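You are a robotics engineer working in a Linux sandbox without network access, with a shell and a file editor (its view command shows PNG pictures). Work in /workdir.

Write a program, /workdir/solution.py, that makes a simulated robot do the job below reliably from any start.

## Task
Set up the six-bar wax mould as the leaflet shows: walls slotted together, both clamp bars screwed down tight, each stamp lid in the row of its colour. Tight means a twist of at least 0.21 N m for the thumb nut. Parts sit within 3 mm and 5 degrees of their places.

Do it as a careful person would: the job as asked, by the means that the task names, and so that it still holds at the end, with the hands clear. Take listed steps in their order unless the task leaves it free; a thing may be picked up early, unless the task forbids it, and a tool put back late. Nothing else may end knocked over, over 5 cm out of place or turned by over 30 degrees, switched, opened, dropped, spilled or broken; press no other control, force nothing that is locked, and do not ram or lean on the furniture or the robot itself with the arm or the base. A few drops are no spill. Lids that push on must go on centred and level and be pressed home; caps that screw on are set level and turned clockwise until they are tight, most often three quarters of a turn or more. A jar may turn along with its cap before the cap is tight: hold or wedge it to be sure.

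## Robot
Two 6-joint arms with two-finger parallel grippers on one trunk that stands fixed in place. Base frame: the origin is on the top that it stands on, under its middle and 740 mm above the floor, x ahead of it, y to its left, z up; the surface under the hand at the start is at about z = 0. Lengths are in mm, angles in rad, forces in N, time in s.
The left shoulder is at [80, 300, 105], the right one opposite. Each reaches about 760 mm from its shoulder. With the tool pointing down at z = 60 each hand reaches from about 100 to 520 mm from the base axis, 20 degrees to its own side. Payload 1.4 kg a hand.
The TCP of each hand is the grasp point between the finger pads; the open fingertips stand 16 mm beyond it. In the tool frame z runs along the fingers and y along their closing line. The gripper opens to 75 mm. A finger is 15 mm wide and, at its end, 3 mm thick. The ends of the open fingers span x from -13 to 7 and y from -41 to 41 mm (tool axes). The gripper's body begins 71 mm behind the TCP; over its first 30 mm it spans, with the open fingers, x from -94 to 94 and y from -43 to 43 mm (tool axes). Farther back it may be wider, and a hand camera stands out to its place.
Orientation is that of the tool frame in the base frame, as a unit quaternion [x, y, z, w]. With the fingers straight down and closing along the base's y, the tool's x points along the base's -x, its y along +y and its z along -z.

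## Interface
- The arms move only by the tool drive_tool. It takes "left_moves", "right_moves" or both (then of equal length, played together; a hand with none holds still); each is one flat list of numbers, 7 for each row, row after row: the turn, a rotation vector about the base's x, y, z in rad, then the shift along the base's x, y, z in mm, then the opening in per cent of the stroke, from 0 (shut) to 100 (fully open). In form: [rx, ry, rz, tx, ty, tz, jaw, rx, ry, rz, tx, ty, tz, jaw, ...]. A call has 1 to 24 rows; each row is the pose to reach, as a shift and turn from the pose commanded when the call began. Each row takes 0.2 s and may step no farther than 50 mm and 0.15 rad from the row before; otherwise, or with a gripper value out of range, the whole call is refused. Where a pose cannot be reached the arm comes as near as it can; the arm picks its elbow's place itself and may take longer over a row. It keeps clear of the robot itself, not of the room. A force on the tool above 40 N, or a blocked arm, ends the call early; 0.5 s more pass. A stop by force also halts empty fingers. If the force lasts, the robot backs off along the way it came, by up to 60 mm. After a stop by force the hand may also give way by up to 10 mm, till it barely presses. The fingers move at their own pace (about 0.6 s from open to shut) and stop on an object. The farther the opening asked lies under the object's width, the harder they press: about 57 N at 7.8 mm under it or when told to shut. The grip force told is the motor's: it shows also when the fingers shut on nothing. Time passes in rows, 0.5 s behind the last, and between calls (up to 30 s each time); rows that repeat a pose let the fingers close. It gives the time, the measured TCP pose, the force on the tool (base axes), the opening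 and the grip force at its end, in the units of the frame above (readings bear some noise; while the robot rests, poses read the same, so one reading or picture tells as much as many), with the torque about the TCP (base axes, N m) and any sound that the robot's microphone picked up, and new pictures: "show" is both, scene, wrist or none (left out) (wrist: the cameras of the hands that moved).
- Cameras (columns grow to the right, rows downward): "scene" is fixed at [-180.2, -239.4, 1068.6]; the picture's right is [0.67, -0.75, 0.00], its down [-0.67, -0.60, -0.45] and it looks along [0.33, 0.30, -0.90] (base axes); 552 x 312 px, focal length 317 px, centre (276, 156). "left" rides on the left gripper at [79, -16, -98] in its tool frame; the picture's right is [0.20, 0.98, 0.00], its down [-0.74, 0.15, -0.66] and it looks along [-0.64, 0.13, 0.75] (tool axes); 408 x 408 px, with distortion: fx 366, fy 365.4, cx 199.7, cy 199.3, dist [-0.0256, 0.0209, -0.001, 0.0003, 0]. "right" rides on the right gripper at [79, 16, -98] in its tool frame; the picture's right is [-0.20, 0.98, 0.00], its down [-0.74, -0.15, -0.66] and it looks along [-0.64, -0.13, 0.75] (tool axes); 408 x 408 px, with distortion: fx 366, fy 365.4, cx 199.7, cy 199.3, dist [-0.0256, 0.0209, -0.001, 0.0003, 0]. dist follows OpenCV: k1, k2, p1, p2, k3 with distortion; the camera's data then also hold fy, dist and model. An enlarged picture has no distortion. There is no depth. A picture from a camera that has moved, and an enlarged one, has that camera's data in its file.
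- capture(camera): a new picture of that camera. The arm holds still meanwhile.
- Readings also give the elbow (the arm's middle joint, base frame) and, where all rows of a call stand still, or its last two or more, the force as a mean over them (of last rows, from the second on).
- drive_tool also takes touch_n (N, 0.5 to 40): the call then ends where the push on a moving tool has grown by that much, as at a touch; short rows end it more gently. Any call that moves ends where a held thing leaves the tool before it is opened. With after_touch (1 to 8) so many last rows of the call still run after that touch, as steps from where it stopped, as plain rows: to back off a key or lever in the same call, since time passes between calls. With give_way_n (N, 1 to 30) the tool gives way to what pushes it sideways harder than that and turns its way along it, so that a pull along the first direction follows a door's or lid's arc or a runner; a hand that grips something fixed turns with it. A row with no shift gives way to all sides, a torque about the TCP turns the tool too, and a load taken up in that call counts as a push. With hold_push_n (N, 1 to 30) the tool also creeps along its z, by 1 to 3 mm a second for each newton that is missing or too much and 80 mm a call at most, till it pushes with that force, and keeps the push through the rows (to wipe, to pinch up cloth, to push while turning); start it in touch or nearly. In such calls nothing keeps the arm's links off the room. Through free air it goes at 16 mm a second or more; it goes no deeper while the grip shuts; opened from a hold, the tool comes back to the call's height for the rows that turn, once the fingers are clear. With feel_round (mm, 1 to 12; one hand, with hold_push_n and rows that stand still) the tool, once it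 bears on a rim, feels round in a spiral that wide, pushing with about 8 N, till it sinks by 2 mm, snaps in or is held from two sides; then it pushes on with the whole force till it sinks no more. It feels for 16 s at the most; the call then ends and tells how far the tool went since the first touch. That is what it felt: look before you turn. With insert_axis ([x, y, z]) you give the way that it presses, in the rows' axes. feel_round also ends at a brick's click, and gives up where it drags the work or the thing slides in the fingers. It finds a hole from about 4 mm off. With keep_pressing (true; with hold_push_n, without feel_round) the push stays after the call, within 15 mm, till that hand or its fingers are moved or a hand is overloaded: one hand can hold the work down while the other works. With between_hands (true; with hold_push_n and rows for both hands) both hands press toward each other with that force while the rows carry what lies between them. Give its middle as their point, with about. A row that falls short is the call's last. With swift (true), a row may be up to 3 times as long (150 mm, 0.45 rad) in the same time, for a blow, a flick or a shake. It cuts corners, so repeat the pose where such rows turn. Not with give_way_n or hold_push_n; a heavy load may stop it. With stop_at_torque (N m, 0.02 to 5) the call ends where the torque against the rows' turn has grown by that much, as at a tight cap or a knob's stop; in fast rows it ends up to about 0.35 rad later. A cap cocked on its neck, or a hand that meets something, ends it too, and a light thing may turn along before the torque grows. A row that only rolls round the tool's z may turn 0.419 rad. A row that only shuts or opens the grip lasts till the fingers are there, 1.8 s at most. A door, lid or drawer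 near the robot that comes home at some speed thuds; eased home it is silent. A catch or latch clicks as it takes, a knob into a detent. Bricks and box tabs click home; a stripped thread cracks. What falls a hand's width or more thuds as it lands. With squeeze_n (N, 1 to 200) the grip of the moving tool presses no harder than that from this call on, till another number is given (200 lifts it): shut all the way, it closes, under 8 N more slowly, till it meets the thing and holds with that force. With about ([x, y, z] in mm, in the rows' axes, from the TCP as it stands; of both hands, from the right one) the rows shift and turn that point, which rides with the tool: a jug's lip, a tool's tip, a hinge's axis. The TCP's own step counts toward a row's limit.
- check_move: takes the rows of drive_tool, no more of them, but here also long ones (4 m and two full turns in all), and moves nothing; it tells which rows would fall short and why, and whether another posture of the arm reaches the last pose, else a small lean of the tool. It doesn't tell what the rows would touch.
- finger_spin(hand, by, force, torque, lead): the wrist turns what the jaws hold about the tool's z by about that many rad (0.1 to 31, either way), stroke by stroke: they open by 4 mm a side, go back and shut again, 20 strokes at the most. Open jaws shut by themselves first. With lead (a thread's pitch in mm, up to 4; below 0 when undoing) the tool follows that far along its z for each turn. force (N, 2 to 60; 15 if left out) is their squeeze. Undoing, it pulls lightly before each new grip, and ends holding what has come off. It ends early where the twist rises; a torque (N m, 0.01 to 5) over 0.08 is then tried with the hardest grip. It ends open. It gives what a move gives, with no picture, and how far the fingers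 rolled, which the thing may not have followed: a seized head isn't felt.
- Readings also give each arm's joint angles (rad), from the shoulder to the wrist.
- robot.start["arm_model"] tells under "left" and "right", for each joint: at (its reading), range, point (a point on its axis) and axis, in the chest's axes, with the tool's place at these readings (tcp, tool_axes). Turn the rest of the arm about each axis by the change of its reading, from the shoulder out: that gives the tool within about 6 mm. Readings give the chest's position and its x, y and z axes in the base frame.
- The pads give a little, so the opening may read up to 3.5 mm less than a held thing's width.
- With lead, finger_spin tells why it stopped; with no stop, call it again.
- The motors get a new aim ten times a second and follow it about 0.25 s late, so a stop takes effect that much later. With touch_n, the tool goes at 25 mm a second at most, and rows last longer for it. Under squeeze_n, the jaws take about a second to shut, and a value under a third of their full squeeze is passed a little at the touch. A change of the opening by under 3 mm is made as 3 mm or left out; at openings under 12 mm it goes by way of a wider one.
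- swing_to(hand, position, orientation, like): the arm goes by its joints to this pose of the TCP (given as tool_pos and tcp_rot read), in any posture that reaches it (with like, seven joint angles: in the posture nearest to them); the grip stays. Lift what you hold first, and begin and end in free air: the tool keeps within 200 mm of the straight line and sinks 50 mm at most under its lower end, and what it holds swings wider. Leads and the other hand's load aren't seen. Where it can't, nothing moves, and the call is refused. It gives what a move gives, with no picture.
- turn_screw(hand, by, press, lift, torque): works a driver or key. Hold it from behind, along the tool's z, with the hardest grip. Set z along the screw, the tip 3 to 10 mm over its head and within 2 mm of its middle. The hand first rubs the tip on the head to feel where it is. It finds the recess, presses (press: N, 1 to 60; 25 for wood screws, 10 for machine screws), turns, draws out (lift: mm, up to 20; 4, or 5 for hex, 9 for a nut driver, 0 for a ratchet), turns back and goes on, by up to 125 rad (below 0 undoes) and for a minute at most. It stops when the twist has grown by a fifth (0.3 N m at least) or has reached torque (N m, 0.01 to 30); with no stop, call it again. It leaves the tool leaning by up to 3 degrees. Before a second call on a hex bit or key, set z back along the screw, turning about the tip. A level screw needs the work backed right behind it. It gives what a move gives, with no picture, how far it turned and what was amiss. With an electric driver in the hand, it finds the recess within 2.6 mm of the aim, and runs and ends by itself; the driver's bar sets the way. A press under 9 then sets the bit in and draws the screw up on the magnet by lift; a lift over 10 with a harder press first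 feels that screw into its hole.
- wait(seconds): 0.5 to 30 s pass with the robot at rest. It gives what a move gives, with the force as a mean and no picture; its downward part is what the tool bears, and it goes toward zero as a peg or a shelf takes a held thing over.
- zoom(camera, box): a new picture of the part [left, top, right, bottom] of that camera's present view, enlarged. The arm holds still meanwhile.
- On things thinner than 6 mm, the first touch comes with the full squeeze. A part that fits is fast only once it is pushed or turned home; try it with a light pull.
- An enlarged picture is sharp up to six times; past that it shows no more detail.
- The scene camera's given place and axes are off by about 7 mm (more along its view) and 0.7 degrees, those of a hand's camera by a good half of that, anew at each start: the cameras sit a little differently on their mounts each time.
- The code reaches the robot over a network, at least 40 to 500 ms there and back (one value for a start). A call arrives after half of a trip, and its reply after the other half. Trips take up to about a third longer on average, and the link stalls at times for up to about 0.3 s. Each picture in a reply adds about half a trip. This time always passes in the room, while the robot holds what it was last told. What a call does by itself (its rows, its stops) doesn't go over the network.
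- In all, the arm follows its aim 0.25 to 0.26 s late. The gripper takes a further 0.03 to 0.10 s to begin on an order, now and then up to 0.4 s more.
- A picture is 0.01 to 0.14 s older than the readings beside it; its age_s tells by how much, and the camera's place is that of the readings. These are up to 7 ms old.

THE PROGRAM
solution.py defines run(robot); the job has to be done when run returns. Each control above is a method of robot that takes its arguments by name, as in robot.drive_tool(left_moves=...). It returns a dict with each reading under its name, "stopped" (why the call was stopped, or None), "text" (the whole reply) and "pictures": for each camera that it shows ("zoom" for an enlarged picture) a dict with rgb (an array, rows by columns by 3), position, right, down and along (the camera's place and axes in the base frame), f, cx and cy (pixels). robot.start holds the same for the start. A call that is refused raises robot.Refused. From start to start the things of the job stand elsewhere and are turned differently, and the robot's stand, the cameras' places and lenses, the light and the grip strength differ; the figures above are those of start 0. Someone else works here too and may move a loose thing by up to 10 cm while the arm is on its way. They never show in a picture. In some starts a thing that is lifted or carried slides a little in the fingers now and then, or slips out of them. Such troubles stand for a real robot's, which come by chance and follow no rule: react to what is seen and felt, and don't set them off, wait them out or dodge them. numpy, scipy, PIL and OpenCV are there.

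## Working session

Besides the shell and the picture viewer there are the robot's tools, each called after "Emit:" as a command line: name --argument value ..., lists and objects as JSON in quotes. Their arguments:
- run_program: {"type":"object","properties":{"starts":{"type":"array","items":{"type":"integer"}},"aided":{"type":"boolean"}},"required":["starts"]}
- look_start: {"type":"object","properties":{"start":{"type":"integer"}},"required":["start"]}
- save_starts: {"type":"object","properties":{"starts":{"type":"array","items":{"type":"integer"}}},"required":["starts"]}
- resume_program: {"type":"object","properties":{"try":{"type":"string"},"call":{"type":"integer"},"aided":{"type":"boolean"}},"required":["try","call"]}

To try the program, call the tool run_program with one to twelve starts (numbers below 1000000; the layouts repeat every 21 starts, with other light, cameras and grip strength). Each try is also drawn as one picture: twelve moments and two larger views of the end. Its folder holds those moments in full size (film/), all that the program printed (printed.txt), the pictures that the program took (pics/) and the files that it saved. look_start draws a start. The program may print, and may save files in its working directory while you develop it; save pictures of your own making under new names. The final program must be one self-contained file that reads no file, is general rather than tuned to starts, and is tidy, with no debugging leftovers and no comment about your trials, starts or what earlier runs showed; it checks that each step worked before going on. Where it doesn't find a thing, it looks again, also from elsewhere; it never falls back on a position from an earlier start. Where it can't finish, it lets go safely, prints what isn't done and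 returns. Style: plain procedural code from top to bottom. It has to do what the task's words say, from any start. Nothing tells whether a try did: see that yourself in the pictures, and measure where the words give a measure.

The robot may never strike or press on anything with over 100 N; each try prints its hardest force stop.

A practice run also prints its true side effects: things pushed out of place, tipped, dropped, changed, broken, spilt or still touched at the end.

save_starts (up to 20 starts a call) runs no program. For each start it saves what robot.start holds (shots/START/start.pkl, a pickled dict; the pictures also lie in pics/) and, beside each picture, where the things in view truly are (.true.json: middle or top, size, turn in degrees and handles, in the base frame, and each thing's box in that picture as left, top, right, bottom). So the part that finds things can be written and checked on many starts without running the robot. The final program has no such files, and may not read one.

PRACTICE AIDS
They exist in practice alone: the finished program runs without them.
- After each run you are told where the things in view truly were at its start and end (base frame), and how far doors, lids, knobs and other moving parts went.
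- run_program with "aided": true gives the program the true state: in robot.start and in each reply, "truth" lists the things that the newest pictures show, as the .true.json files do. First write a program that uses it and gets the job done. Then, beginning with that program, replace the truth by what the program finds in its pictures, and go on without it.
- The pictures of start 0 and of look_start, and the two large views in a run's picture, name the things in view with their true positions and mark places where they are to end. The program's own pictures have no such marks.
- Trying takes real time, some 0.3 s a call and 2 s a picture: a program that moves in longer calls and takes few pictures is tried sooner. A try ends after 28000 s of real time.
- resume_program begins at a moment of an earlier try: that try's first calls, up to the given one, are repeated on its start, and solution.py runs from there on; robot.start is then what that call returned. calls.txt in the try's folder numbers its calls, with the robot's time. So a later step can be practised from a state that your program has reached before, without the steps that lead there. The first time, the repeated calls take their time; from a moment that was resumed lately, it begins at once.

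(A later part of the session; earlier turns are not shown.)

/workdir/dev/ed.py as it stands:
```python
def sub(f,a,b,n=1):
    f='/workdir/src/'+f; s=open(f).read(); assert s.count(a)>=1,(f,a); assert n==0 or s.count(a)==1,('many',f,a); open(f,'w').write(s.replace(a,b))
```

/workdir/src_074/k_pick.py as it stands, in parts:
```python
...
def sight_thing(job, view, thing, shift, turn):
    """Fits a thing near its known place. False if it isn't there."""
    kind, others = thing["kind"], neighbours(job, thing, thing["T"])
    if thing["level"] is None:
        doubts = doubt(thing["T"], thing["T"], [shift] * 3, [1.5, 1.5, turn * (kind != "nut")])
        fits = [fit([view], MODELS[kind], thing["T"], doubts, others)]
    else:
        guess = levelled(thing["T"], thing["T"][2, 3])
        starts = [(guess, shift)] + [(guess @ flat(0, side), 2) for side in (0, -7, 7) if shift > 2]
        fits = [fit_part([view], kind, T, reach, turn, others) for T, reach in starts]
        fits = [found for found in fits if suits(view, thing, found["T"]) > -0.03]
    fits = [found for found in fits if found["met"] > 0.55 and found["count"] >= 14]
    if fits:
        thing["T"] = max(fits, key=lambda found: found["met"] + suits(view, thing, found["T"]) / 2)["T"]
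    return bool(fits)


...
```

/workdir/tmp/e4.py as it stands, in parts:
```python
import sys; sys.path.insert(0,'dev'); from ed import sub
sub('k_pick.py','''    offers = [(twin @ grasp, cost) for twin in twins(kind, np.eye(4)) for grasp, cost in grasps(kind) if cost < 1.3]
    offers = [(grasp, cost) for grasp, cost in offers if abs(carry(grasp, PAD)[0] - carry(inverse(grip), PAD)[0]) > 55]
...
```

```bash
cd /workdir && python3 - <<'E'
import sys
sys.path.insert(0,'dev')
from ed import sub
sub('k_pick.py','''    fits = [found for found in fits if found["met"] > 0.55 and found["count"] >= 14]
    if fits:''','''    across = 0.4 if kind == "bar" and shift > 2 else 0
    fits = [found for found in fits if found["met"] > 0.55 and found["count"] >= 14 and found["across"] >= across]
    if fits:''')
E
cat src/i_survey.py src/h_spot.py; cat dev/spill.py
```

```text
# ---------------------------------------------------------------- taking stock of the bench

# How well the edges, the colours and the two together must agree for a sighting to count.
SURE = {"long wall": (0.62, 0.3, 1.1), "short wall": (0.62, 0.45, 1.25), "bar": (0.67, 0.5, 1.35),
        "nut": (0.6, 0.55, 1.44), "lid": (0.62, 0.5, 1.3),
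        "flat long wall": (0.62, 0.5, 1.3), "flat short wall": (0.62, 0.5, 1.3),
        "upturned nut": (0.6, 0.55, 1.44), "rolled nut": (0.52, 0.6, 1.3), "leaning nut": (0.52, 0.55, 1.3)}
RACK_FLOOR, RACK_TOP = 4.0, 11.0

# The turns in degrees from which a part that lies on others is fitted.
SLOPES = dict.fromkeys((*WALLS, "bar"), [(x, y, 0) for x in (0, -25, 25) for y in (0, -8, 8)])
SLOPES |= {"nut": [(0, 0, 0)], "lid": [(x, y, 0) for x in (0, -25, 25, -55, 55) for y in (0, -25, 25)]}


def furnish(job, leaflets):
    poses = [(kind, job["plate"]) for kind in ("plate", "rack", "room")] + [("leaflet", T @ LEANING) for T in leaflets]
    job["fixtures"] = [{"kind": kind, "T": T} for kind, T in poses]


def fixtures(job, *kinds):
    return [fixture for fixture in job["fixtures"] if fixture["kind"] in kinds]


def fence(job):
    """Stands in for the leaflet till that is found."""
    return [flat(job["plate"][0, 3] + 130, y) for y in (-400, 0, 400)]


def suppose(job, plate):
    """Starts afresh from this place of the plate."""
    believe(job, np.pad([*plate[:2, 3], yaw_of(plate)], (0, len(ERROR_SCATTER) - 3)), ERROR_SCATTER)
    furnish(job, fence(job))


def learn_arm(job, arm):
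    """Looks at the plate from three sides. Returns the views that showed it."""
    views = (view_of(job, arm, carry(job["plate"], (x, y, 0))) for x, y in ((0, 0), (-30, 50), (20, -80)))
    return [view for view in views if view is not None and sight_mould(job, view) is not None]


def find_plate(job):
    """Looks over the bench till a view shows the plate. Returns close views of it."""
    for x, y in ((350, 130), (350, -100), (350, 330), (250, 0), (450, 100), (350, -330)):
        arm = job["arms"][0 if y >= 0 else 1]
        suppose(job, flat(300, 0))
        view = view_of(job, arm, (x, y, 0), (520, 450, 380))
        for guess, _ in [] if view is None else list(candidates(view, "plate", LOOKS["plate"][0], []))[:2]:
            suppose(job, guess)
            views = [] if sight_mould(job, hang(view)) is None else learn_arm(job, arm)
            if len(views) >= 2:
                return views + learn_arm(job, other_arm(job, arm))
    return []


def shown(view, cells, margin):
    """Which cells of the bench the view shows well, with this much around them."""
    screens = [(block(*np.outer(half, (-1, 1))), T) for T, half in TRUNK]
    ray = view["T"][:3, 3] - cells
    seen = (np.linalg.norm(ray, axis=1) < 620) & (ray[:, 2] > 0.6 * np.linalg.norm(ray, axis=1))
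    for step in oblong(margin, margin):
        seen &= in_sight(view, cells + [*step, 0], screens)
    return seen


def tour(job, views=(), near=None, margin=25, distance=380):
    """Yields new views till these and `views` have shown all of the bench within reach; `near` comes first."""
    cells = carry(job["plate"], corners_of(np.arange(-470, 340, 40), np.arange(-680, 681, 40), (10,)))
    free = distances(cells, TRUNK + boxes_of(fixtures(job, "plate"))) > margin
    cells = cells[free & (np.min([np.linalg.norm(cells - foot(hand), axis=1) for hand in HANDS], axis=0) < 740)]
    for view in views:
        cells = cells[~shown(view, cells, margin)]
    target = np.array([300.0, -1.0, 0.0]) if near is None else near
    while len(cells):
        apart = np.linalg.norm(cells[:, None] - cells, axis=2)
        worth = (apart < 130).sum(1) - np.linalg.norm(cells - (target if near is None else near), axis=1) / 12
        worth += 100 * ((cells[:, 1] >= 0) == (target[1] >= 0)) * (near is None)
        index = np.argmax(worth)
        target = cells[index]
        view = view_of(job, job["arms"][0 if target[1] >= 0 else 1], target, (distance, *VIEW_DISTANCES))
        done = apart[index] < 60
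        if view is not None:
            sight_mould(job, view)
            done |= shown(view, cells, margin)
            yield view
        cells = cells[~done]


def lacking(job):
    """The kinds and colours of which not all parts have a known place."""
    have = [(part_of(thing["kind"]), thing["colours"]) for thing in job["things"]]
    return [(kind, colours) for kind, count in STOCK.items() for colours in LOOKS[kind]
            if have.count((kind, colours)) < count // len(LOOKS[kind])]


def forget(job, things):
    job["things"] = [thing for thing in job["things"] if not any(thing is other for other in things)]


def suits(view, thing, T, known=()):
    """How well the view's colours suit the thing at T."""
    field = field_of(view, thing["colours"], known)
    return match(view, field, PATTERNS[thing["kind"]], np.array([[*T[:3, 3], yaw_of(T)]]))[0]


def level_of(job, kind, T):
    """The height of what a part at T stands on: the bench, the rack or the floor of a slot in it."""
    if distances(T[None, :3, 3] * [1, 1, 0], boxes_of(fixtures(job, "rack")))[0] > 0:
        return 0.0
    return RACK_FLOOR if kind in WALLS else RACK_TOP


def turnings(kind, T):
    """Poses to start fits from, where the colours don't tell which way round a part lies."""
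    return [T @ flat(0, 0, 0, yaw * DEG) for yaw in range(0, SYMMETRY[kind], 30 if part_of(kind) == "nut" else 180)]


def sightings(job, view, kind, colours):
    """The parts of this kind that the view shows for sure, each with a measure of how well."""
    known, (least_met, least_suit, least_sum) = job["things"] + fixtures(job, "plate", "leaflet"), SURE[kind]
    height = RACK_FLOOR / 2 if kind in WALLS else RACK_TOP / 2 if part_of(kind) in WALLS else 0.0
    for guess, _ in candidates(view, kind, colours, known, height, 0.85 * least_suit):
        for start in turnings(kind, guess):
            found = fit_part([view], kind, start)
            level = level_of(job, kind, found["T"])
            thing = {"kind": kind, "colours": colours, "T": levelled(found["T"], level), "level": level, "set": False}
            suit = suits(view, thing, found["T"], known)
            note_sighting(kind, found, suit)
            on_bench = abs((inverse(job["plate"]) @ found["T"])[1, 3]) < 620
            sure = found["met"] > least_met and suit > least_suit and found["met"] + suit > least_sum
            if on_bench and sure and found["loose"] < 1.7:
                yield found["met"] + suit - found["loose"] / 4, thing


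def ends_agree(job, views, thing):
    """By how much all views suit a long wall better where it was seen than one notch farther along."""
    places = np.array([[*carry(thing["T"], (x, 0, 0)), yaw_of(thing["T"])] for x in (0, -90, 90)])
    fields = (field_of(view, thing["colours"], fixtures(job, "plate", "leaflet")) for view in views)
    suit = sum(np.maximum(match(view, field, PATTERNS[thing["kind"]], places), 0) for view, field in zip(views, fields))
    return suit[0] - suit[1:].max()


def enlist(job, seen, room):
    """Adds the best sightings of lacking parts that lie this far clear of all else to the known parts. Returns them."""
    count = len(job["things"])
    for _, thing in sorted(seen, key=lambda sighting: -sighting[0]):
        core = carry(thing["T"], part_points(thing["kind"]) * [0.8, 0.2, 0.5])
        if (part_of(thing["kind"]), thing["colours"]) in lacking(job):
            if distances(core, TRUNK + boxes_of(job["things"] + fixtures(job, "plate", "leaflet"))).min() > room:
                job["things"].append(thing)
    return job["things"][count:]


def take_stock(job, views, fallen=False):
    """Adds the lacking parts that the views show to the known ones. Returns these."""
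    wanted = [(kind, colours) for part, colours in lacking(job) for kind in SURE
              if kind == part or (fallen and part_of(kind) == part)]
    seen = [sighting for view in views for sought in wanted for sighting in sightings(job, hang(view), *sought)]
    ends = [ends_agree(job, views, thing) if part_of(thing["kind"]) == "long wall" else 0.5 for _, thing in seen]
    return enlist(job, [(merit + min(end, 0.5), thing) for (merit, thing), end in zip(seen, ends) if end > 0.03], 6)


def check_nut(job, arm, nut):
    """Looks closely from the side how a nut lies, and forgets it if it isn't there."""
    way = nut["T"][:3, 3] - foot(arm["hand"])
    view = view_of(job, arm, nut["T"][:3, 3], (170, 210, 260), np.arctan2(way[1], way[0]))
    if view is not None:
        starts = [(kind, T) for kind in SURE if part_of(kind) == "nut" for T in turnings(kind, nut["T"])]
        fits = [dict(fit_part([view], kind, T, 5), kind=kind) for kind, T in starts]
        note_("way up", {f["kind"]: round(f["met"], 2) for f in sorted(fits, key=lambda f: f["met"])})
        best = max(fits, key=lambda found: found["met"] + 0.05 * (found["kind"] == "nut"))
        nut["kind"], nut["T"] = best["kind"], levelled(best["T"], nut["level"])
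        if best["met"] < 0.65 or suits(view, nut, best["T"]) < 0.3:
            forget(job, [nut])


def askew_sightings(job, views, kind, colours):
    """Like sightings, for a part that may lie on others, at any height and slope. Both views must agree."""
    alike, mould = [thing for thing in job["things"] if thing["colours"] == colours], [(job["mould"], job["plate"])]
    fields = [(view, field_of(hang(view), colours, alike)) for view in views]

    def suit_of(T, places):
        points = [carry(T, side) for side in PATTERNS[kind]]
        return np.mean([match(view, field, points, places) for view, field in fields], axis=0)

    guesses = [guess for guess, _ in islice(candidates(views[0], kind, colours, alike, 20, 0.25), 3)]
    slopes = [pose(turn=np.multiply(slope, DEG)) for slope in SLOPES[part_of(kind)]]
    for start, slope in product([start for guess in guesses for start in turnings(kind, guess)], slopes):
        places = np.tile([*start[:3, 3], yaw_of(start)], (40, 1))
        place, suit = climb(partial(suit_of, slope), places, [20, 20, 20, 0.15])
        if suit > 0.35:
            T, mets = flat(*place) @ slope, []
            for view, spread in zip(views * 2, (4, 2, 1, 0.5)):
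                found = fit([view], MODELS[kind], T, spread * doubt(T, T, (1, 1, 1), (3, 1.5, 1)), mould)
                T, mets = found["T"], mets[-1:] + [found["met"] * (found["count"] >= 14)]
            merit = np.mean(mets) + suit_of(T, np.zeros((1, 4)))[0]
            note_askew(kind, slope, place, merit, T, mets)
            if min(mets) > 0.65 and merit > 1.22 and T[2, 2] > 0.3:
                yield merit + T[2, 2] / 2, {"kind": kind, "colours": colours, "T": T, "level": None, "set": False}


def search_askew(job, spot):
    """Looks twice at the spot for a lacking part that has fallen onto others."""
    arm = job["arms"][0 if spot[1] >= 0 else 1]
    way = spot - foot(arm["hand"])
    views = [view_of(job, arm, spot, (300, 250, 360), across) for across in (None, np.arctan2(way[1], way[0]))]
    if all(views):
        for view in views:
            sight_mould(job, view)
        wanted = [(kind, colours) for part, colours in lacking(job) for kind in SURE if part_of(kind) == part]
        enlist(job, [sighting for sought in wanted for sighting in askew_sightings(job, views, *sought)], -2.5)
        note_("found askew", [(t["kind"], t["T"][:3, 3].round(), t["T"][2, 2].round(2)) for t in job["things"] if t["level"] is None and not t["set"]])


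def search(job, near=None, distance=380, fallen=True):
    """Looks over the bench, or only round the spot `near`, till no part is lacking."""
    views = tour(job, near=near, margin=40, distance=distance)
    if near is not None:
        arms = sorted(job["arms"], key=lambda arm: np.linalg.norm(tool_of(arm)[:3, 3] - near))
        views = islice(chain(filter(None, (view_of(job, arm, near, (330, 380, 280, 450)) for arm in arms)), views), 6)
    for view in views if lacking(job) else ():
        for thing in take_stock(job, [view], fallen):
            if part_of(thing["kind"]) == "nut":
                check_nut(job, view["arm"], thing)
            note_("found", thing["kind"], thing["T"][:3, 3], yaw_of(thing["T"]) / DEG)
        if not lacking(job):
            break
    if fallen and lacking(job):
        search_askew(job, job["plate"][:3, 3] if near is None else near)


def find_leaflet(job, views):
    """Finds the card that leans behind the plate, so that the arms keep clear of it."""
    fields = [(view, field_of(hang(view), LOOKS["leaflet"][0], fixtures(job, "plate"))) for view in views]
    places = np.random.default_rng(0).uniform([110, -300, 0, -0.2], [300, 300, 0, 0.2], (1500, 4))
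    place, score = climb(lambda tried: sum(match(view, field, PATTERNS["leaflet"], tried) for view, field in fields),
                         places + [*job["plate"][:3, 3], 0], [15, 40, 0, 0.05])
    if score > 0.4:
        furnish(job, [flat(*place)])


def read_labels(job, views):
    """The colours of the lids that the labels ask for, row by row."""
    votes = np.zeros((len(ROWS), len(LOOKS["lid"])))
    for view, (row, y), (column, colours) in product(views, enumerate(ROWS), enumerate(LOOKS["lid"])):
        points = carry(job["plate"], frame_points(5, 30, PLATE_TOP) + [LABEL_X, y, 0])
        pixels = np.rint(project(view, points[in_sight(view, points, [])])).astype(int)
        votes[row, column] += np.isin(NAMES[colours_of(view)[pixels[:, 1], pixels[:, 0]]], colours).sum()
    return [LOOKS["lid"][column] for column in linear_sum_assignment(-votes)[1]]


def survey(job):
    """Finds the plate, the leaflet and the parts. False without the plate."""
    for arm in job["arms"]:
        if not find_mount(job, arm):
            park(job, arm)
            find_mount(job, arm)
    views = find_plate(job)
    if not views:
        return False
    views += list(tour(job, views))
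    furnish(job, fence(job))
    find_leaflet(job, views)
    take_stock(job, views)
    job["rows"] = read_labels(job, views)
    note_views(job, views)
    search(job, fallen=False)
    return True


# ---------------------------------------------------------------- finding things by colour and outline

# A hue is the pair log(red / green), log(blue / green).
TABLE_HUE = np.array([-0.08, -0.29])
HUES = [("table", *TABLE_HUE), ("grey", 0.12, -0.09), ("blue", -0.3, 0.39), ("blue", -0.08, 0.2),
        ("green", -0.43, -0.54), ("green", -0.29, -0.43), ("wood", 0.42, -0.58),
        ("red", 0.87, -0.49), ("red", 0.62, -0.35), ("orange", 0.78, -0.8), ("orange", 0.8, -1.2),
        ("brass", 0.36, -1.0), ("brass", 0.12, -0.65)]
NAMES = np.array([name for name, _, _ in HUES] + ["dark", "light"])

# For each kind, the sorts that it comes in, each with the colours that it may show.
LOOKS = {"plate": [("dark", "light")], "leaflet": [("light",)], "long wall": [("light",)],
         "short wall": [("red", "orange")], "bar": [("dark",)], "nut": [("brass", "wood", "light", "orange")],
         "lid": [("blue",), ("green",), ("orange", "red")]}
STOCK = {"long wall": 3, "short wall": 4, "bar": 2, "nut": 2, "lid": 6}

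# What the rack may hide of a wall's foot.
SKIRT = block((-200, 200), (-60, 60), (-5, 6.5))


def colours_of(view):
    """The index in NAMES of each pixel's colour, with the table's green as the measure of the light."""
    if "colours" not in view:
        level = np.log(cv2.GaussianBlur(view["rgb"].astype(np.float32), (0, 0), 1.0) + 3)
        hue = level[..., ::2] - level[..., 1:2]
        warmth, green = (hue[..., 0] - hue[..., 1]) / 2, -(hue[..., 0] + hue[..., 1]) / 2
        table = (np.abs(warmth - 0.12) < 0.24) & (np.abs(green - 0.2) < 0.1) & (level[..., 1] > 3.2)
        bright = np.log(90)
        if table.mean() > 0.03:
            hue, bright = hue + TABLE_HUE - np.median(hue[table], axis=0), np.median(level[table][:, 1])
        index = np.argmin([(hue[..., 0] - red) ** 2 + (hue[..., 1] - blue) ** 2 for _, red, blue in HUES], axis=0)
        glare = (NAMES[index] == "table") & (level[..., 1] > max(bright + 0.45, np.log(200)))
        plain = (NAMES[index] == "grey") | glare
        view["colours"] = np.where(plain, len(HUES) + (level[..., 1] > bright + 0.3), index).astype(np.uint8)
    return view["colours"]


def frame_points(half_x, half_y, z):
    """Points round an oblong, with nearly as many at its ends as along its sides."""
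    sides = corners_of(np.linspace(-half_x, half_x, 14), (-half_y, half_y), (z,))
    return np.vstack([sides, corners_of((-half_x, half_x), np.linspace(-half_y, half_y, 8)[1:-1], (z,))])


def pattern(half_x, half_y, z, margin):
    """Points just inside a part's top face, and points just outside it."""
    return frame_points(half_x - margin, max(half_y - margin, 1), z), frame_points(half_x + margin, half_y + margin, z)


def rings(*sizes):
    return [np.pad(circle(radius, count=20), ((0, 0), (0, 1)), constant_values=z) for radius, z in sizes]


LEANING = pose(turn=(0, 30 * DEG, 0))
CARD = LEANING @ pose((0, 0, 151.5), (0, -np.pi / 2, 0))
CARD_RIMS = [pattern(151.5, 206, 0, margin) for margin in (2, 5, 10)]
PATTERNS = {"plate": pattern(109.5, 164.7, 16, 9), "bar": pattern(147, 10, 12, 5), "lid": pattern(43.5, 30, 10, 4),
            "long wall": pattern(151, 4, 34, 5), "short wall": pattern(89, 4, 25, 5),
            "nut": rings((9, 15), (22, 10)), "upturned nut": rings((9, 10), (22, 6)),
            "rolled nut": pattern(8, 13, 16, 5), "leaning nut": rings((9, 14), (22, 13)),
            "flat long wall": pattern(151, 17, 8, 5), "flat short wall": pattern(89, 14, 8, 6),
            "leaflet": [carry(CARD, np.vstack(side)) for side in zip(*CARD_RIMS)]}


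def paint(field, view, corners):
    """Blanks the picture of a convex body."""
    if (carry(inverse(view["T"]), corners)[:, 2] > 10).all():
        pixels = np.clip(project(view, corners), -3000, 3000).astype(np.int32)
        cv2.fillConvexPoly(field, cv2.convexHull(pixels), 0)


def field_of(view, colours, known=()):
    """1 where the view shows these colours, -1 where others, 0 where the hand or a known thing is."""
    field = np.where(np.isin(NAMES, colours)[colours_of(view)], 1, -1).astype(np.float32)
    if "open" not in view:
        grid = np.stack(np.meshgrid(*(np.arange(1.5, size, 4) for size in view["size"])), -1)
        rays = np.concatenate([(grid - view["centre"]) / view["f"], np.ones_like(grid[..., :1])], -1)
        ends = carry(view["T"], 400 * rays.reshape(-1, 3))
        shut = hidden(view["T"][:3, 3], ends, view["blind"]).reshape(grid.shape[:2])
        shut = cv2.resize(shut.astype(np.uint8), tuple(view["size"]), interpolation=cv2.INTER_NEAREST)
        view["open"] = 1 - cv2.dilate(shut, np.ones((5, 5)))
    for thing in known:
        for size in BOXES[thing["kind"]]:
            paint(field, view, carry(thing["T"], corners_of(*(np.add(side, (-2, 2)) for side in size))))
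    return field * view["open"]


def match(view, field, points, places):
    """For each place (x, y, z, yaw): the mean of the field inside the pattern less that outside, halved."""
    score = 0
    cos, sin = np.cos(places[:, 3:]), np.sin(places[:, 3:])
    for sign, (x, y, z) in zip((0.5, -0.5), (part.T for part in points)):
        world = np.stack([cos * x - sin * y, sin * x + cos * y, z + 0 * cos], -1) + places[:, None, :3]
        pixels = np.clip(project(view, world), -10, 5000).astype(np.float32)
        score = score + sign * cv2.remap(field, pixels, None, cv2.INTER_LINEAR).mean(1)
    return score


def turned(points, angles):
    x, y = points.T
    return np.column_stack([x * np.cos(angles) - y * np.sin(angles), x * np.sin(angles) + y * np.cos(angles)])


def climb(score_of, places, stride):
    """Improves the best of these places by ever smaller random steps. Returns one place and its score."""
    random = np.random.default_rng(1)
    for shrink in (1, 0.7, 0.5, 0.3, 0.2, 0.1):
        best = places[np.argsort(-score_of(places))[:40]]
        steps = random.standard_normal((600, 4)) * random.uniform(0, shrink, (600, 4)) * stride
        starts = np.repeat(best, 15, axis=0)
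        steps[:, :2] = turned(steps[:, :2], starts[:, 3])
        places = np.vstack([best, starts + steps])
    score = score_of(places)
    return places[np.argmax(score)], score.max()


def candidates(view, kind, colours, known, level=0.0, least=0.3):
    """Places where the colours of the view suit this kind of part, best first."""
    random, points = np.random.default_rng(0), PATTERNS[kind]
    field, size = field_of(view, colours, known), np.abs(points[0]).max(0)
    for _ in range(6):
        seeds = np.argwhere(cv2.erode(field, np.ones((3, 3))) > 0)[:, ::-1]
        if len(seeds) < 30:
            return
        spots = on_level(view, seeds[random.integers(len(seeds), size=5000)], size[2] + level)
        yaws = random.uniform(-1, 1, 5000) * (0.3 if kind == "plate" else np.pi / 2)
        inside = turned(random.uniform(-1, 1, (5000, 2)) * size[:2], yaws)
        places = np.column_stack([spots[:, :2] + inside, np.full(5000, level), yaws])
        place, score = climb(lambda tried: match(view, field, points, tried), places,
                             [size[0] / 2, size[1] / 3 + 3, 0, 8 / size[0]])
        if score < least:
            return
        T = flat(*place)
        yield T, score
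        paint(field, view, carry(T, np.vstack([points[1], points[1] * [1, 1, 0]])))


def fit_part(views, kind, guess, shift=4.0, turn=3.0, others=()):
    """Fits a part that stands on the table or in the rack."""
    turn *= {"nut": 0, "upturned nut": 0, "rolled nut": 4, "leaning nut": 4}.get(kind, 1)
    doubts = doubt(guess, guess, [shift, shift, min(shift, 2.5)], [0.35, 0.35, turn])
    found = fit(views, MODELS[kind], guess, doubts, [(SKIRT, guess)] * (kind in WALLS) + list(others))
    found["loose"] = np.sqrt(np.linalg.eigvalsh(found["cov"][:2, :2]).max())
    return found
"""deliberate drops, to gather views of fallen parts and to practise recovery"""
import sys; sys.path.insert(0,'/workdir/dev')
import lib, pickle
from lib import *
def truth_near(job,kind,p,r=70):
    return [(x['centre'],x['yaw'],x['tilt']) for x in job['robot'].seen if lib.KIND.get(x['name'])==kind and np.linalg.norm(np.array(x['centre'][:2])-p[:2])<r]
def spill(job,kind,T,colours=None):
    """takes a part of this kind, holds it at T and opens the fingers"""
    best=None
    for thing in [t for t in job['things'] if t['kind']==kind and not t['set'] and t['level'] is not None and colours in (None,t['colours'])][:3]:
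        takes=taking(job,thing,np.inf)
        puts=efforts(job,thing,[T@flat(0,0,0,a*DEG) for a in range(0,360,SYMMETRY[kind])],opening_for(kind),3)
        m=best_move(job,thing,takes,puts)
        if best is None or m['cost']<best['cost']: best=m
    if best is None or not np.isfinite(best['cost']): print('no way to spill',kind); return None
    arm,thing=best['arm'],best['thing']; thing['T']=best['start']
    if not pick(job,arm,thing,best['grasp']): print('pick failed'); return None
    if not bring(job,arm,best['end']): print('bring failed'); put_aside(job,arm); return None
    glide(job,arm,best['end']@inverse(arm['grip']),10)
    settle(job,arm,best['end']@inverse(arm['grip']),within(3,2,2,3))
    back_off(job,arm,WIDTHS[kind]+25)
    forget(job,[thing])
    return thing
def gather(job,kind,p,name,colours=None):
    arm=job['arms'][0 if p[1]>=0 else 1]
    way=p-foot(arm['hand']); h=np.arctan2(way[1],way[0]); views=[]
    for d,across in (((330,380,280,450),None),((240,190,300),h),((240,190,300),h+1.2),((240,190,300),h-1.2),((240,280,200),None)):
        v=view_of(job,arm,p,d,across)
        if v is not None:
            sight_mould(job,v); views.append(v)
    tr=truth_near(job,kind,p,90)
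    print(job['robot'].n,name,kind,'views',len(views),'truth',tr)
    pickle.dump(({k:v for k,v in job.items() if k!='robot'},views,kind,colours or LOOKS[kind][0],p,tr),open('case_%s.pkl'%name,'wb'))
    save(job)
```

```bash
cd /workdir && cat src/j_plan.py src/l_place.py; ls runs/077_start641865 | head -40; ls tmp/*.py | tr '\n' ' '
```

```text
# ---------------------------------------------------------------- choosing how to move a part

TIP_HEIGHTS = {"long wall": 12.0, "short wall": 12.0, "bar": 4.5, "nut": 5.5, "lid": 13.5,
               "flat long wall": 2.0, "flat short wall": 2.0, "upturned nut": 2.0, "rolled nut": 5.0,
               "leaning nut": 5.0}
GRIP_SPOTS = {"long wall": (0, 12, 25, 65, 80, 100), "short wall": (0, 22, 31.5, 40, 76), "bar": (0, 7, 14, 45, 80),
              "flat long wall": (20, 70, 90), "flat short wall": (16, 31.5, 47), "rolled nut": (0,),
              "leaning nut": (0,)}
PAD = np.array([-1.5, 0.0, 9.0])
BANKS = {"long wall": (15, 25, 33, 40, 46), "short wall": (15, 25, 33, 40, 46), "nut": (5, 10)}
ROLLS = {"upturned nut": (-80, 80), "rolled nut": (-80,), "leaning nut": (-47,)}
GAPE, RELAY_COST = 12.0, 4.0


@cache
def grasps(kind):
    """Poses of the tool in the part's frame, each with a cost for leaning and for lying off the middle."""
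    spots = sorted({sign * spot for spot in GRIP_SPOTS.get(kind, (0,)) for sign in (1, -1)})
    options = []
    headings = range(0, SYMMETRY[kind], 15 if kind == "lid" else 180)
    for spot, heading, tilt in product(spots, headings, range(-40, 46, 5)):
        tool = attitude(heading * DEG, tilt * DEG) @ pose(-PAD)
        lowest = carry(tool, finger_points(0, FINGER_Z) * [1, 0, 1])[:, 2].min()
        options.append((pose((spot, 0, TIP_HEIGHTS[kind] - lowest)) @ tool, (tilt / 25) ** 2 + (spot / 50) ** 2))
    return options


def opening_for(kind, bank=0.0):
    return WIDTHS[kind] + GAPE + 15 * abs(np.sin(bank))


def tipped(kind, T, bank):
    """Where a part that stands at T gets to when pads that lean across it by `bank` close on it."""
    height = 3 + (opening_for(kind, bank) / 2 + 3) * abs(np.sin(bank))
    return T @ pose((0, 0, height), (bank, 0, 0)) @ pose((0, 0, -TIP_HEIGHTS[kind]))


def crowding(arm, q, robot, opening):
    """By how much the arm is nearer to the robot itself than is surely allowed."""
    return max(((40, 15, 15) - gaps_at(arm, q, robot, opening)).max(), 0)


def effort(arm, tool, around, opening, least, bold=False):
    """A cost for working with the tool at this pose; infinite where it can't be done.

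    `around` holds the boxes of the things and those of the robot; a bold pose is left for the robot to judge.
    """
    q, spare = solve(arm, tool)
    spare = min(spare - least, solve(arm, raised(tool, 32))[1]) if spare > least else 0
    room = gaps_at(arm, q, around[0], opening)[:2].min() if spare > 0 else 0
    if room < 1.5:
        return np.inf
    crowded = crowding(arm, q, around[1], opening)
    if crowded > 13 and (gaps_at(arm, q, around[1], opening) < ((1.5, -25, -25) if bold else 1.5)).any():
        return np.inf
    failures = sum(np.linalg.norm(gap(tool, other) * [1, 1, 1, 80, 80, 80]) < 22 for other in arm["failed"])
    return 20 / (spare + 10) + 6 / (min(room, 6) + 1) - 6 / 7 + crowded / 8 + 5 * failures


def efforts(job, thing, poses, opening, least, wanted=True, bold=False):
    """The effort for each arm, each grasp and each of the thing's poses."""
    options = grasps(thing["kind"])
    table = np.full((len(HANDS), len(options), len(poses)), np.inf)
    for arm, rows, asked in zip(job["arms"], table, np.broadcast_to(wanted, table.shape[:2])):
        around = clutter(job, arm, thing), robot_boxes(job, arm)
        for index in np.flatnonzero(asked):
            rows[index] = [effort(arm, T @ options[index][0], around, opening, least, bold) for T in poses]
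    return {"poses": poses, "table": table, "least": table.min(2)}


def squeeze(job, arm, tool):
    """A cost for a pose that the robot only just allows so near to itself; infinite if it doesn't."""
    inward = min(((place - tool[:3, 3]) * [1, 1, 0] for place in (foot(arm["hand"]), 0 * UP)), key=np.linalg.norm)
    inward /= np.linalg.norm(inward)
    cost = np.inf
    for margin, price in ((0, 6), (3, 3), (6, 0)):
        if "no clear posture" in verdict(job, arm, pose(margin * inward - UP) @ tool):
            break
        cost = price
    return cost


def strike_refused(job, kind, takes, worst):
    """Asks the robot about the grasps that crowd it, best first, till it has allowed a few; strikes out the others."""
    for arm, table in zip(job["arms"], takes["table"]):
        costs, allowed, robot = table + [[cost] for _, cost in grasps(kind)], 0, robot_boxes(job, arm)
        for index, twin in np.argwhere(np.isfinite(costs))[np.argsort(costs[np.isfinite(costs)])]:
            tool = takes["poses"][twin] @ grasps(kind)[index][0]
            crowded = crowding(arm, solve(arm, tool)[0], robot, opening_for(kind)) > 0
            hopeful = allowed < 16 and costs[index, twin] < worst
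            extra = np.inf if crowded else 0
            if crowded and hopeful:
                park(job, other_arm(job, arm))
                set_jaw(job, arm, opening_for(kind))
                extra = squeeze(job, arm, tool)
            table[index, twin] += extra
            allowed += 1 / (1 + extra)
    takes["least"] = takes["table"].min(2)


def taking(job, thing, worst):
    """The efforts of taking the thing; where that is hard, the hand may lean across a nut or a wall on the bench."""
    kind = thing["kind"]
    poses = twins(kind, thing["T"])
    if kind in WALLS and any(other["kind"] in FALLEN for other in job["things"]):
        poses += [raised(T, 6) for T in poses]
    elif thing["level"] is None:
        poses += [raised(T, 1.5) for T in poses]
    takes = efforts(job, thing, poses, opening_for(kind) - 2, 3, bold=True)
    strike_refused(job, kind, takes, worst)
    for bank in np.array(BANKS.get(kind, ())) * DEG:
        hard = takes["least"].min() > 1.3 + bank / (15 * DEG) or np.isfinite(takes["table"]).sum() < 6
        if thing["level"] == 0 and hard:
            leans = [tipped(kind, T, side * bank) for T in poses for side in (1, -1)]
            leaning = efforts(job, thing, leans, opening_for(kind, bank) - 2, 3, bold=True)
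            leaning["table"] += bank / (15 * DEG) + RELAY_COST * (kind == "nut")
            strike_refused(job, kind, leaning, worst)
            takes = {"poses": takes["poses"] + leans, "table": np.dstack([takes["table"], leaning["table"]]),
                     "least": np.minimum(takes["least"], leaning["least"])}
    return takes


def putting(job, thing, goal):
    """The efforts of putting the thing into the mould; a nut needs room to be turned clockwise."""
    kind = thing["kind"]
    poses = twins(kind, job["plate"] @ goal)
    opening = WIDTHS[kind] + (10 if kind == "nut" else 4)
    puts = efforts(job, thing, [raised(T, 5 * (kind == "bar")) for T in poses], opening, 12)
    if kind == "nut":
        runs = np.cumprod([np.isfinite(np.roll(puts["table"], step, axis=2)) for step in range(1, 9)], axis=0).sum(0)
        puts["table"] += np.where(runs >= 3, 12 / np.maximum(runs, 1) - 1.5, np.inf)
    return dict(puts, poses=poses, least=puts["table"].min(2))


def righting(job, thing):
    """The efforts of setting a fallen nut down upright, or nearer to it; a flat wall is handed over instead."""
    kind = thing["kind"]
    if part_of(kind) in WALLS:
        table = np.zeros((len(HANDS), len(grasps(kind)), 1))
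        return {"poses": [thing["T"]], "table": table, "least": table[..., 0]}
    rolls = [pose(turn=(0, angle * DEG, 0)) for angle in ROLLS[kind]]
    rolls = [raised(roll, -carry(roll, part_points(kind))[:, 2].min()) for roll in rolls]
    spots = [spot for hand in HANDS for spot in islice(free_spots(job, dict(thing, kind="nut"), [hand]), 2)]
    poses = [T @ roll for spot in spots for T in twins("nut", spot)[::2] for roll in rolls]
    steep = [abs(grasp[2, 0]) > 0.5 for grasp, _ in grasps(kind)]
    return efforts(job, thing, poses, opening_for(kind) - 2, 8, steep)


def best_move(job, thing, takes, puts):
    """The cheapest way to take the thing and put it down with one grasp."""
    totals = takes["least"] + puts["least"] + [cost for _, cost in grasps(thing["kind"])]
    hand, index = np.unravel_index(np.argmin(totals), totals.shape)
    start, end = (side["poses"][np.argmin(side["table"][hand, index])] for side in (takes, puts))
    twin = min(twins(thing["kind"], thing["T"]), key=lambda T: np.linalg.norm(gap(T, start)[3:]))
    return {"cost": totals.min(), "thing": thing, "arm": job["arms"][hand], "start": twin, "end": end, "relay": False,
            "grasp": inverse(twin) @ start @ grasps(thing["kind"])[index][0]}


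def free_spots(job, thing, hands):
    """Poses on the bench with room round the thing, the handiest for these hands first."""
    kind = thing["kind"]
    others = [other for other in job["things"] + job["fixtures"] if other is not thing]
    boxes, points = TRUNK + boxes_of(others), part_points(kind) * [1, 1, 0]
    corner = np.maximum(job["plate"][:2, 3] - (350, 560), (20, -np.inf))
    cells = corners_of(np.arange(0, 500, 20), np.arange(-600, 601, 20), (0,))
    strain = sum((np.linalg.norm(cells - foot(hand) * [1, 1, 0], axis=1) - 310) ** 2 for hand in hands)
    found = []
    for cell, yaw in product(cells[np.argsort(strain)], range(0, SYMMETRY[kind], 30)):
        T = flat(*cell, yaw * DEG)
        fresh = all(np.linalg.norm(gap(T, other) * [1, 1, 1, 200, 200, 200]) > 50 for other in found)
        if fresh and (carry(T, points)[:, :2] > corner).all() and distances(carry(T, points), boxes).min() > 22:
            found.append(T)
            yield T


def relays(job, thing, takes, puts):
    """Moves to free spots from which the thing is then put in, each with the cost of both moves."""
    options = []
    hands = [HANDS[np.argmin(side["least"].min(1))] for side in (takes, puts)]
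    for spot in islice(free_spots(job, thing, hands), 14):
        wanted = np.isfinite(takes["least"]) | np.isfinite(puts["least"])
        there = efforts(job, thing, twins(thing["kind"], spot), opening_for(thing["kind"]) - 2, 8, wanted)
        first, second = best_move(job, thing, takes, there), best_move(job, thing, there, puts)
        options.append(dict(first, cost=first["cost"] + second["cost"] + RELAY_COST, relay=True))
    return options


def next_move(job, things, goal):
    """The best move that brings one of these things into its place, or nearer to it. None if there is none."""
    puts = righting(job, things[0]) if things[0]["kind"] in FALLEN else putting(job, things[0], goal)
    takes, moves = [], []
    for thing in sorted(things, key=lambda thing: -distances(thing["T"][None, :3, 3], TRUNK)[0]):
        takes.append(taking(job, thing, min([move["cost"] for move in moves], default=np.inf)))
        moves.append(best_move(job, thing, takes[-1], puts))
    easiest = np.argmin([take["least"].min() for take in takes])
    if min(move["cost"] for move in moves) > takes[easiest]["least"].min() + RELAY_COST + 1.5:
        moves += relays(job, moves[easiest]["thing"], takes[easiest], puts)
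    best = min(moves, key=lambda move: move["cost"])
    return best if np.isfinite(best["cost"]) else None


# ---------------------------------------------------------------- putting parts into the mould

def line_up(job, arm, T, allowed):
    """Brings the held part to the pose T of the mould's frame, by sight. Returns the mould's pose, or None."""
    for _ in range(4):
        view = look(job, arm)
        if dropped(arm):
            return None
        sight_held(job, view)
        mould = sight_mould(job, view, [(MODELS[arm["held"]["kind"]], view["tool"] @ arm["grip"])])
        mould = job["plate"] if mould is None else mould
        target = mould @ T @ inverse(arm["grip"])
        if short_of(arm, target) < 9:
            settle(job, arm, target, allowed)
            return mould
        glide(job, arm, raised(target, 3), 12)
    return None


def shaken(T, force, shift, turn, count):
    """Steps that circle about T and rock about its upright."""
    twists = [np.array([shift * np.cos(angle), shift * np.sin(angle), 0, 0, 0, turn * DEG * np.sin(1.5 * angle)])
              for angle in np.arange(count) * np.pi / 3]
    return [(nudge(T, twist), force) for twist in twists] + [(T, force)] * 2


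def sunk(arm, goal):
    """How far the highest corner of the held part is over its place in the goal; infinite if it was lost."""
    points = part_points(arm["held"]["kind"])
    return np.inf if dropped(arm) else (carry(held_at(arm), points) - carry(goal, points))[:, 2].max()


def put_long_wall(job, arm, goal):
    """Dips one corner into the groove, pushes it to the groove's side and end, and lays the wall down."""
    end = 1 if inverse(arm["grip"])[0, 3] >= 0 else -1
    side = 1 if (job["plate"] @ goal)[:3, 1] @ ((job["plate"] @ goal)[:3, 3] - foot(arm["hand"])) < 0 else -1
    corner = np.array([151 * end, 4 * side, 0])

    def dipped(short, across, height, roll, pitch):
        turn = pose(turn=(0, end * pitch * DEG, 0)) @ pose(turn=(-side * roll * DEG, 0, 0))
        return goal @ pose(corner + [-end * short, side * across, height]) @ turn @ pose(-corner)

    mould = line_up(job, arm, dipped(9, -4, 10, 7, 3), within(1, 2, 0.6, 0.5))
    if mould is None:
        return False
    along, across = ((mould @ goal)[:3, :2] * [end, side]).T
    for height in (2.5, 1, -0.5):
        steps = [(held_at(arm), 0 * UP), (mould @ dipped(9, -4, 10, 7, 3), 0 * UP),
                 (mould @ dipped(9, -4, height + 1, 7, 3), -0.6 * UP),
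                 (mould @ dipped(9, 2, height, 7, 3), 0.8 * across - 0.8 * UP),
                 (mould @ dipped(9, 1, 0, 3, 3), 0.3 * across - 0.8 * UP)]
        bear(job, arm, between(steps, (5, 5, 8, 6)), corner)
        note_("corner", carry(inverse(mould @ goal) @ held_at(arm), corner) - corner)
        if (carry(held_at(arm), corner) - carry(mould @ goal, corner))[2] < 1.8:
            break
    steps = [steps[-1], (mould @ dipped(5, 0, 0, 0, 3), -0.6 * UP),
             (mould @ dipped(-2, 0, 0, 0, 3), 2 * along - 0.6 * UP),
             (mould @ dipped(-1, 0, 0, 0, -0.3), 2 * along - 0.6 * UP)]
    bear(job, arm, between(steps, (3, 7, 12)), corner)
    note_("laid", gap(mould @ goal, held_at(arm))[:3], sunk(arm, mould @ goal))
    bear(job, arm, shaken(mould @ goal, -6 * UP, 1.5, 0.4, 12))
    relax(job, arm)
    note_("pressed", gap(mould @ goal, held_at(arm))[:3], sunk(arm, mould @ goal))
    return sunk(arm, mould @ goal) < 3.5


def put_short_wall(job, arm, goal):
    """Lowers the wall into the notches; where its own notches miss, it tries a little farther along them."""
    mould = line_up(job, arm, raised(goal, 33), within(0.8, 2, 0.6, 0.5))
    if mould is None:
        return False
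    for shift in (0, 2.5, -2.5, 5, -5):
        seat = mould @ goal @ flat(shift, 0)
        steps = [(held_at(arm), 0 * UP), (raised(seat, 19), 0 * UP), (raised(seat, 17), 0 * UP),
                 (raised(seat, 8), -2 * UP), (seat, -5 * UP)]
        bear(job, arm, between(steps, (6, 3, 5, 4)))
        note_("down", shift, gap(seat, held_at(arm))[:3], sunk(arm, seat))
        if not 6 < sunk(arm, seat) < np.inf:
            break
    bear(job, arm, shaken(seat, -6 * UP, 1.5, 0.6, 12))
    relax(job, arm)
    note_("pressed", gap(seat, held_at(arm))[:3], sunk(arm, seat))
    return sunk(arm, seat) < 5


def dab(job, arm, top, spot, lift=3):
    """Lowers the held part at this spot beside the pose `top` till it bears on something. Returns where it got to."""
    steps = [(lift, 0)] * 3 + [(2, 0), (1, 0), (0, 0), (-1.5, 0), (-3, 0), (-4, 1), (-5, 2), (-5, 2)]
    bear(job, arm, [(pose(spot + height * UP) @ top, -force * UP) for height, force in steps])
    return gap(top, held_at(arm))[:3]


def feel_in(job, arm, goal, rim, play):
    """Feels the height of the rim, then dabs the held part at the likeliest spots till it sinks below that.

    `rim` is how far over its seat the part stands when it misses by more than `play`. Returns the seat, or None.
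    """
    mould = line_up(job, arm, raised(goal, rim + 3), within(0.6, 1.5, 0.6, 0.4))
    if mould is None:
        return None
    top = raised(mould @ goal, rim)
    felt = dab(job, arm, top, 4.5 * top[:3, 0])[2]
    if felt < -2.5:
        felt = max(dab(job, arm, top, -4.5 * top[:3, 0], 6)[2], -2.5)
    top = raised(top, felt)
    note_("rim", top[2, 3] - (mould @ goal)[2, 3] - rim)
    spots = corners_of(np.arange(-5, 5.1, 0.4), np.arange(-5, 5.1, 0.4), (0,))
    close = np.linalg.norm(spots[:, None] - spots, axis=2) < 1.25 * play
    chance, bias = np.exp(-np.linalg.norm(spots, axis=1) / 0.9), np.zeros(3)
    for _ in range(35):
        wanted = spots[np.argmax(close @ chance)]
        landed = dab(job, arm, top, wanted - bias)
        note_("dab", wanted[:2], landed)
        if dropped(arm):
            return None
        if landed[2] < -3.3:
            return pose(landed * [0.5, 0.5, 0]) @ raised(top, -rim)
        chance = chance * (1 - 0.85 * np.exp(-0.5 * ((spots - landed)[:, :2] ** 2).sum(1) / play ** 2))
        bias = np.clip(bias + 0.4 * (landed - wanted) * [1, 1, 0], -4, 4)
    return None


def put_bar(job, arm, goal):
    """Finds the stud, and sways the bar outward till it is past the raised middles of the short walls."""
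    seat = feel_in(job, arm, goal, STUD_TOP - BAR_SEAT, 0.8)
    if seat is None:
        return False
    outward = job["plate"][:3, 0] * np.sign(goal[0, 3])
    bear(job, arm, between([(held_at(arm), 0 * UP), (raised(seat, 10), -UP), (raised(seat, 2), -3 * UP)], (6, 6)))
    note_("low", gap(seat, held_at(arm))[:3], sunk(arm, seat))
    sway = np.sin(np.outer(np.linspace(0, 2 * np.pi, 24), (3, 3, 0, 0, 0, 2))) * [0.5, 1, 0, 0, 0, 0.6 * DEG]
    for reach in (2.5, 4):
        bear(job, arm, [(nudge(raised(seat, 2), reach * twist), outward - 2.5 * UP) for twist in sway])
        note_("swayed", gap(seat, held_at(arm))[:3], sunk(arm, seat))
    bear(job, arm, [(raised(seat, 2), 0.7 * outward - 2 * UP)] * 5)
    relax(job, arm)
    return sunk(arm, seat) < 15


PITCH, THREAD = 1.25, 7.5


def twist_of(arm):
    """The clockwise twist on the held nut in N m, from how far the wrist's roll trails its aim."""
    lag = (arm["q"] - arm["aim"])[5] - play_of(arm, arm["q"])[5]
    return STIFFNESS[5] * lag / 1000 / -tool_of(arm)[2, 2]


def take_again(job, arm, T):
    """Finds the nut on its stud near T and grips it anew. Returns where it is, or None."""
    nut = arm["held"]
    for _ in range(3):
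        nut["T"], nut["level"] = T, None
        set_jaw(job, arm, opening_for("nut"))
        if close_in(job, arm, nut, inverse(arm["grip"])):
            set_jaw(job, arm, 0)
            note_("again", arm["opening"], gap(T, nut["T"])[:3])
            if not dropped(arm):
                return nut["T"]
    return None


def put_nut(job, arm, goal):
    """Sets the nut on the stud and turns it clockwise, stroke by stroke. True once the twist stays high."""
    seat = feel_in(job, arm, goal, STUD_TOP - NUT_SEAT, 0.8)
    if seat is None:
        return False
    bear(job, arm, shaken(raised(seat, THREAD), -2 * UP, 1, 0, 6))
    note_("on", gap(seat, held_at(arm))[:3])
    around, back = (clutter(job, arm), robot_boxes(job, arm)), inverse(arm["grip"])
    costs = [effort(arm, seat @ flat(0, 0, 0, -angle * DEG) @ back, around, 37, 9) for angle in range(5, 121, 5)]
    sweep = max(5 * np.cumprod(np.isfinite(costs)).sum(), 30)
    angle, turned, twist, firm = 0, 0, 0, 0

    def nut_at(degrees):
        return seat @ flat(0, 0, max(THREAD - PITCH * turned / 360, 0), -degrees * DEG)

    while firm < 3 and turned < 3600:
        if angle >= sweep or dropped(arm):
            relax(job, arm)
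            set_jaw(job, arm, 39)
            follow(job, arm, [solve(arm, nut_at(degrees) @ back)[0] for degrees in np.linspace(angle, 0, 8)[1:]], 40)
            set_jaw(job, arm, 0)
            angle = 0
            if dropped(arm):
                seen = take_again(job, arm, nut_at(0))
                if seen is None:
                    break
                seat = pose((seen - nut_at(0))[:3, 3]) @ seat
        step = min(8 if twist > 0.2 else 30 if turned > 1700 else 120, sweep - angle)
        angles = angle + np.linspace(0, step, 2 + int(step / 6))[1:]
        bear(job, arm, [(nut_at(degrees), -1.5 * UP * (turned < 360)) for degrees in angles])
        angle, turned, twist = angle + step, turned + step, twist_of(arm)
        firm += int(twist > 0.42 and turned > 1500) + 3 * int(twist > 0.68)
        note_twist(twist)
    note_sweep(sweep, turned)
    relax(job, arm)
    tight = firm >= 2 and turned >= 1200
    if not tight:
        set_jaw(job, arm, opening_for("nut"))
    return tight


def put_lid(job, arm, goal):
    """Finds the cell's mouth and presses the lid's plug into it."""
    seat = feel_in(job, arm, goal, WALL_TOP - LID_SEAT, 0.8)
    if seat is None:
        return False
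    bear(job, arm, shaken(seat, -3 * UP, 1, 0.5, 6))
    relax(job, arm)
    note_("pressed", gap(seat, held_at(arm))[:3], sunk(arm, seat))
    return sunk(arm, seat) < 3


PUT = {"long wall": put_long_wall, "short wall": put_short_wall, "bar": put_bar, "nut": put_nut, "lid": put_lid}
calls.txt
ck_1057.pkl
ck_1189.pkl
ck_417.pkl
ck_478.pkl
ck_510.pkl
ck_598.pkl
ck_632.pkl
ck_684.pkl
ck_705.pkl
ck_875.pkl
ck_916.pkl
film
film.png
fits
fits.txt
log.txt
pics
printed.txt
solution.py
trace.txt
tmp/ask.py tmp/ask2.py tmp/ask3.py tmp/b.py tmp/b_fit_log.py tmp/bp.py tmp/built.py tmp/c1.py tmp/c2.py tmp/c3.py tmp/c4.py tmp/c5.py tmp/c6.py tmp/c7.py tmp/c8.py tmp/cases.py tmp/check.py tmp/dabs.py tmp/dabs2.py tmp/e1.py tmp/e2.py tmp/e3.py tmp/e4.py tmp/final_058.py tmp/final_069.py tmp/kin.py tmp/lean.py tmp/lst.py tmp/mm.py tmp/mont.py tmp/slips.py tmp/st.py tmp/st2.py tmp/t1.py tmp/t10.py tmp/t11.py tmp/t12.py tmp/t13.py tmp/t14.py tmp/t15.py tmp/t16.py tmp/t17.py tmp/t18.py tmp/t19.py tmp/t2.py tmp/t20.py tmp/t21.py tmp/t3.py tmp/t30.py tmp/t31.py tmp/t32.py tmp/t33.py tmp/t34.py tmp/t35.py tmp/t36.py tmp/t37.py tmp/t4.py tmp/t40.py tmp/t41.py tmp/t42.py tmp/t43.py tmp/t44.py tmp/t45.py tmp/t46.py tmp/t47.py tmp/t48.py tmp/t49.py tmp/t5.py tmp/t50.py tmp/t51.py tmp/t52.py tmp/t53.py tmp/t54.py tmp/t55.py tmp/t56.py tmp/t57.py tmp/t58.py tmp/t59.py tmp/t6.py tmp/t60.py tmp/t61.py tmp/t7.py tmp/t70.py tmp/t71.py tmp/t72.py tmp/t73.py tmp/t74.py tmp/t75.py tmp/t8.py tmp/t80.py tmp/t9.py tmp/t90.py tmp/t91.py tmp/t92.py tmp/t93.py tmp/t94.py tmp/tidy1.py 
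```

```bash
cd /workdir && ls runs | tail -8; grep -n "def carry_on" -A25 dev/lib.py; cat runs/077_start641865/solution.py | head -60; grep -rn "no way to spill" runs/*/printed.txt | tail -3; ls -d runs/07[5-9]*
```

```text
074_start730524
074_start858313
074_start894212
074_start898418
074_start951293
075_start641865
076_start641865
077_start641865
148:def carry_on(robot,ck,pk=False):
149-    """continue a job from a checkpoint"""
150-    from rec import Rec
151-    import re
152-    robot=Rec(robot); robot.n=int(re.findall(r'ck_(\d+)',ck)[0]); job=load('/workdir/runs/'+ck,robot); watch(robot,pk)
153-    if not any(f['kind']=='rack' for f in job['fixtures']): job['fixtures'].insert(1,{'kind':'rack','T':job['plate']})
154-    job.pop('views',None)
155-    steps=[s for s in places(job) if not any(t['set'] and t['kind']==s[0] and np.linalg.norm(t['T'][:3,3]-(job['plate']@s[2])[:3,3])<12 for t in job['things'])]
156-    return job,steps
157-def finish(job,steps):
158-    while steps and fill(job,*steps[0]): steps.pop(0)
159-    for a in job['arms']: park(job,a)
160-    print('left',[s[0] for s in steps]); save(job)
161-_run=run
162-def whole(robot):
163-    from rec import Rec,Enough
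164-    robot=Rec(robot); watch(robot)
165-    try: _run(robot)
166-    except Enough: print('CALL LIMIT')
167-TW=[]
168-def note_twist(t): TW.append(t)
169-def note_sweep(sweep,turned):
170-    note_('sweep',sweep,'turned',turned,'twists',np.max(TW[:30],initial=0),np.array(TW[-14:])); TW.clear()
171-def note_askew(kind,slope,place,suit,T,mets):
172-    if DEV.get('askew') is not None: DEV['askew'].append((kind,suit,T,mets))
import sys; sys.path.insert(0,'/workdir/dev')
from spill import *
def run(robot):
    job,steps=carry_on(robot,'075_start641865/ck_389.pkl')
    search(job,np.array([525.,249,0]))
    while steps[0][0]!='nut' and fill(job,*steps[0]): steps.pop(0)
    print(job['robot'].n,'left',len(steps))
    T=flat(380,-150,0,0.5)@pose((-8,0,9),(0,64*DEG,0))
    t=spill(job,'nut',T)
    search(job,T[:3,3]*[1,1,0])
    print(job['robot'].n,truth_near(job,'nut',T[:3,3]),[(t['kind'],t['T'][:3,3].round()) for t in job['things'] if 'nut' in t['kind']])
    while steps[0][0]=='nut' and fill(job,*steps[0]): steps.pop(0)
    print(job['robot'].n,'left',len(steps)); save(job)
runs/077_start641865/printed.txt:6:no way to spill nut
runs/075_start641865
runs/076_start641865
runs/077_start641865
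```

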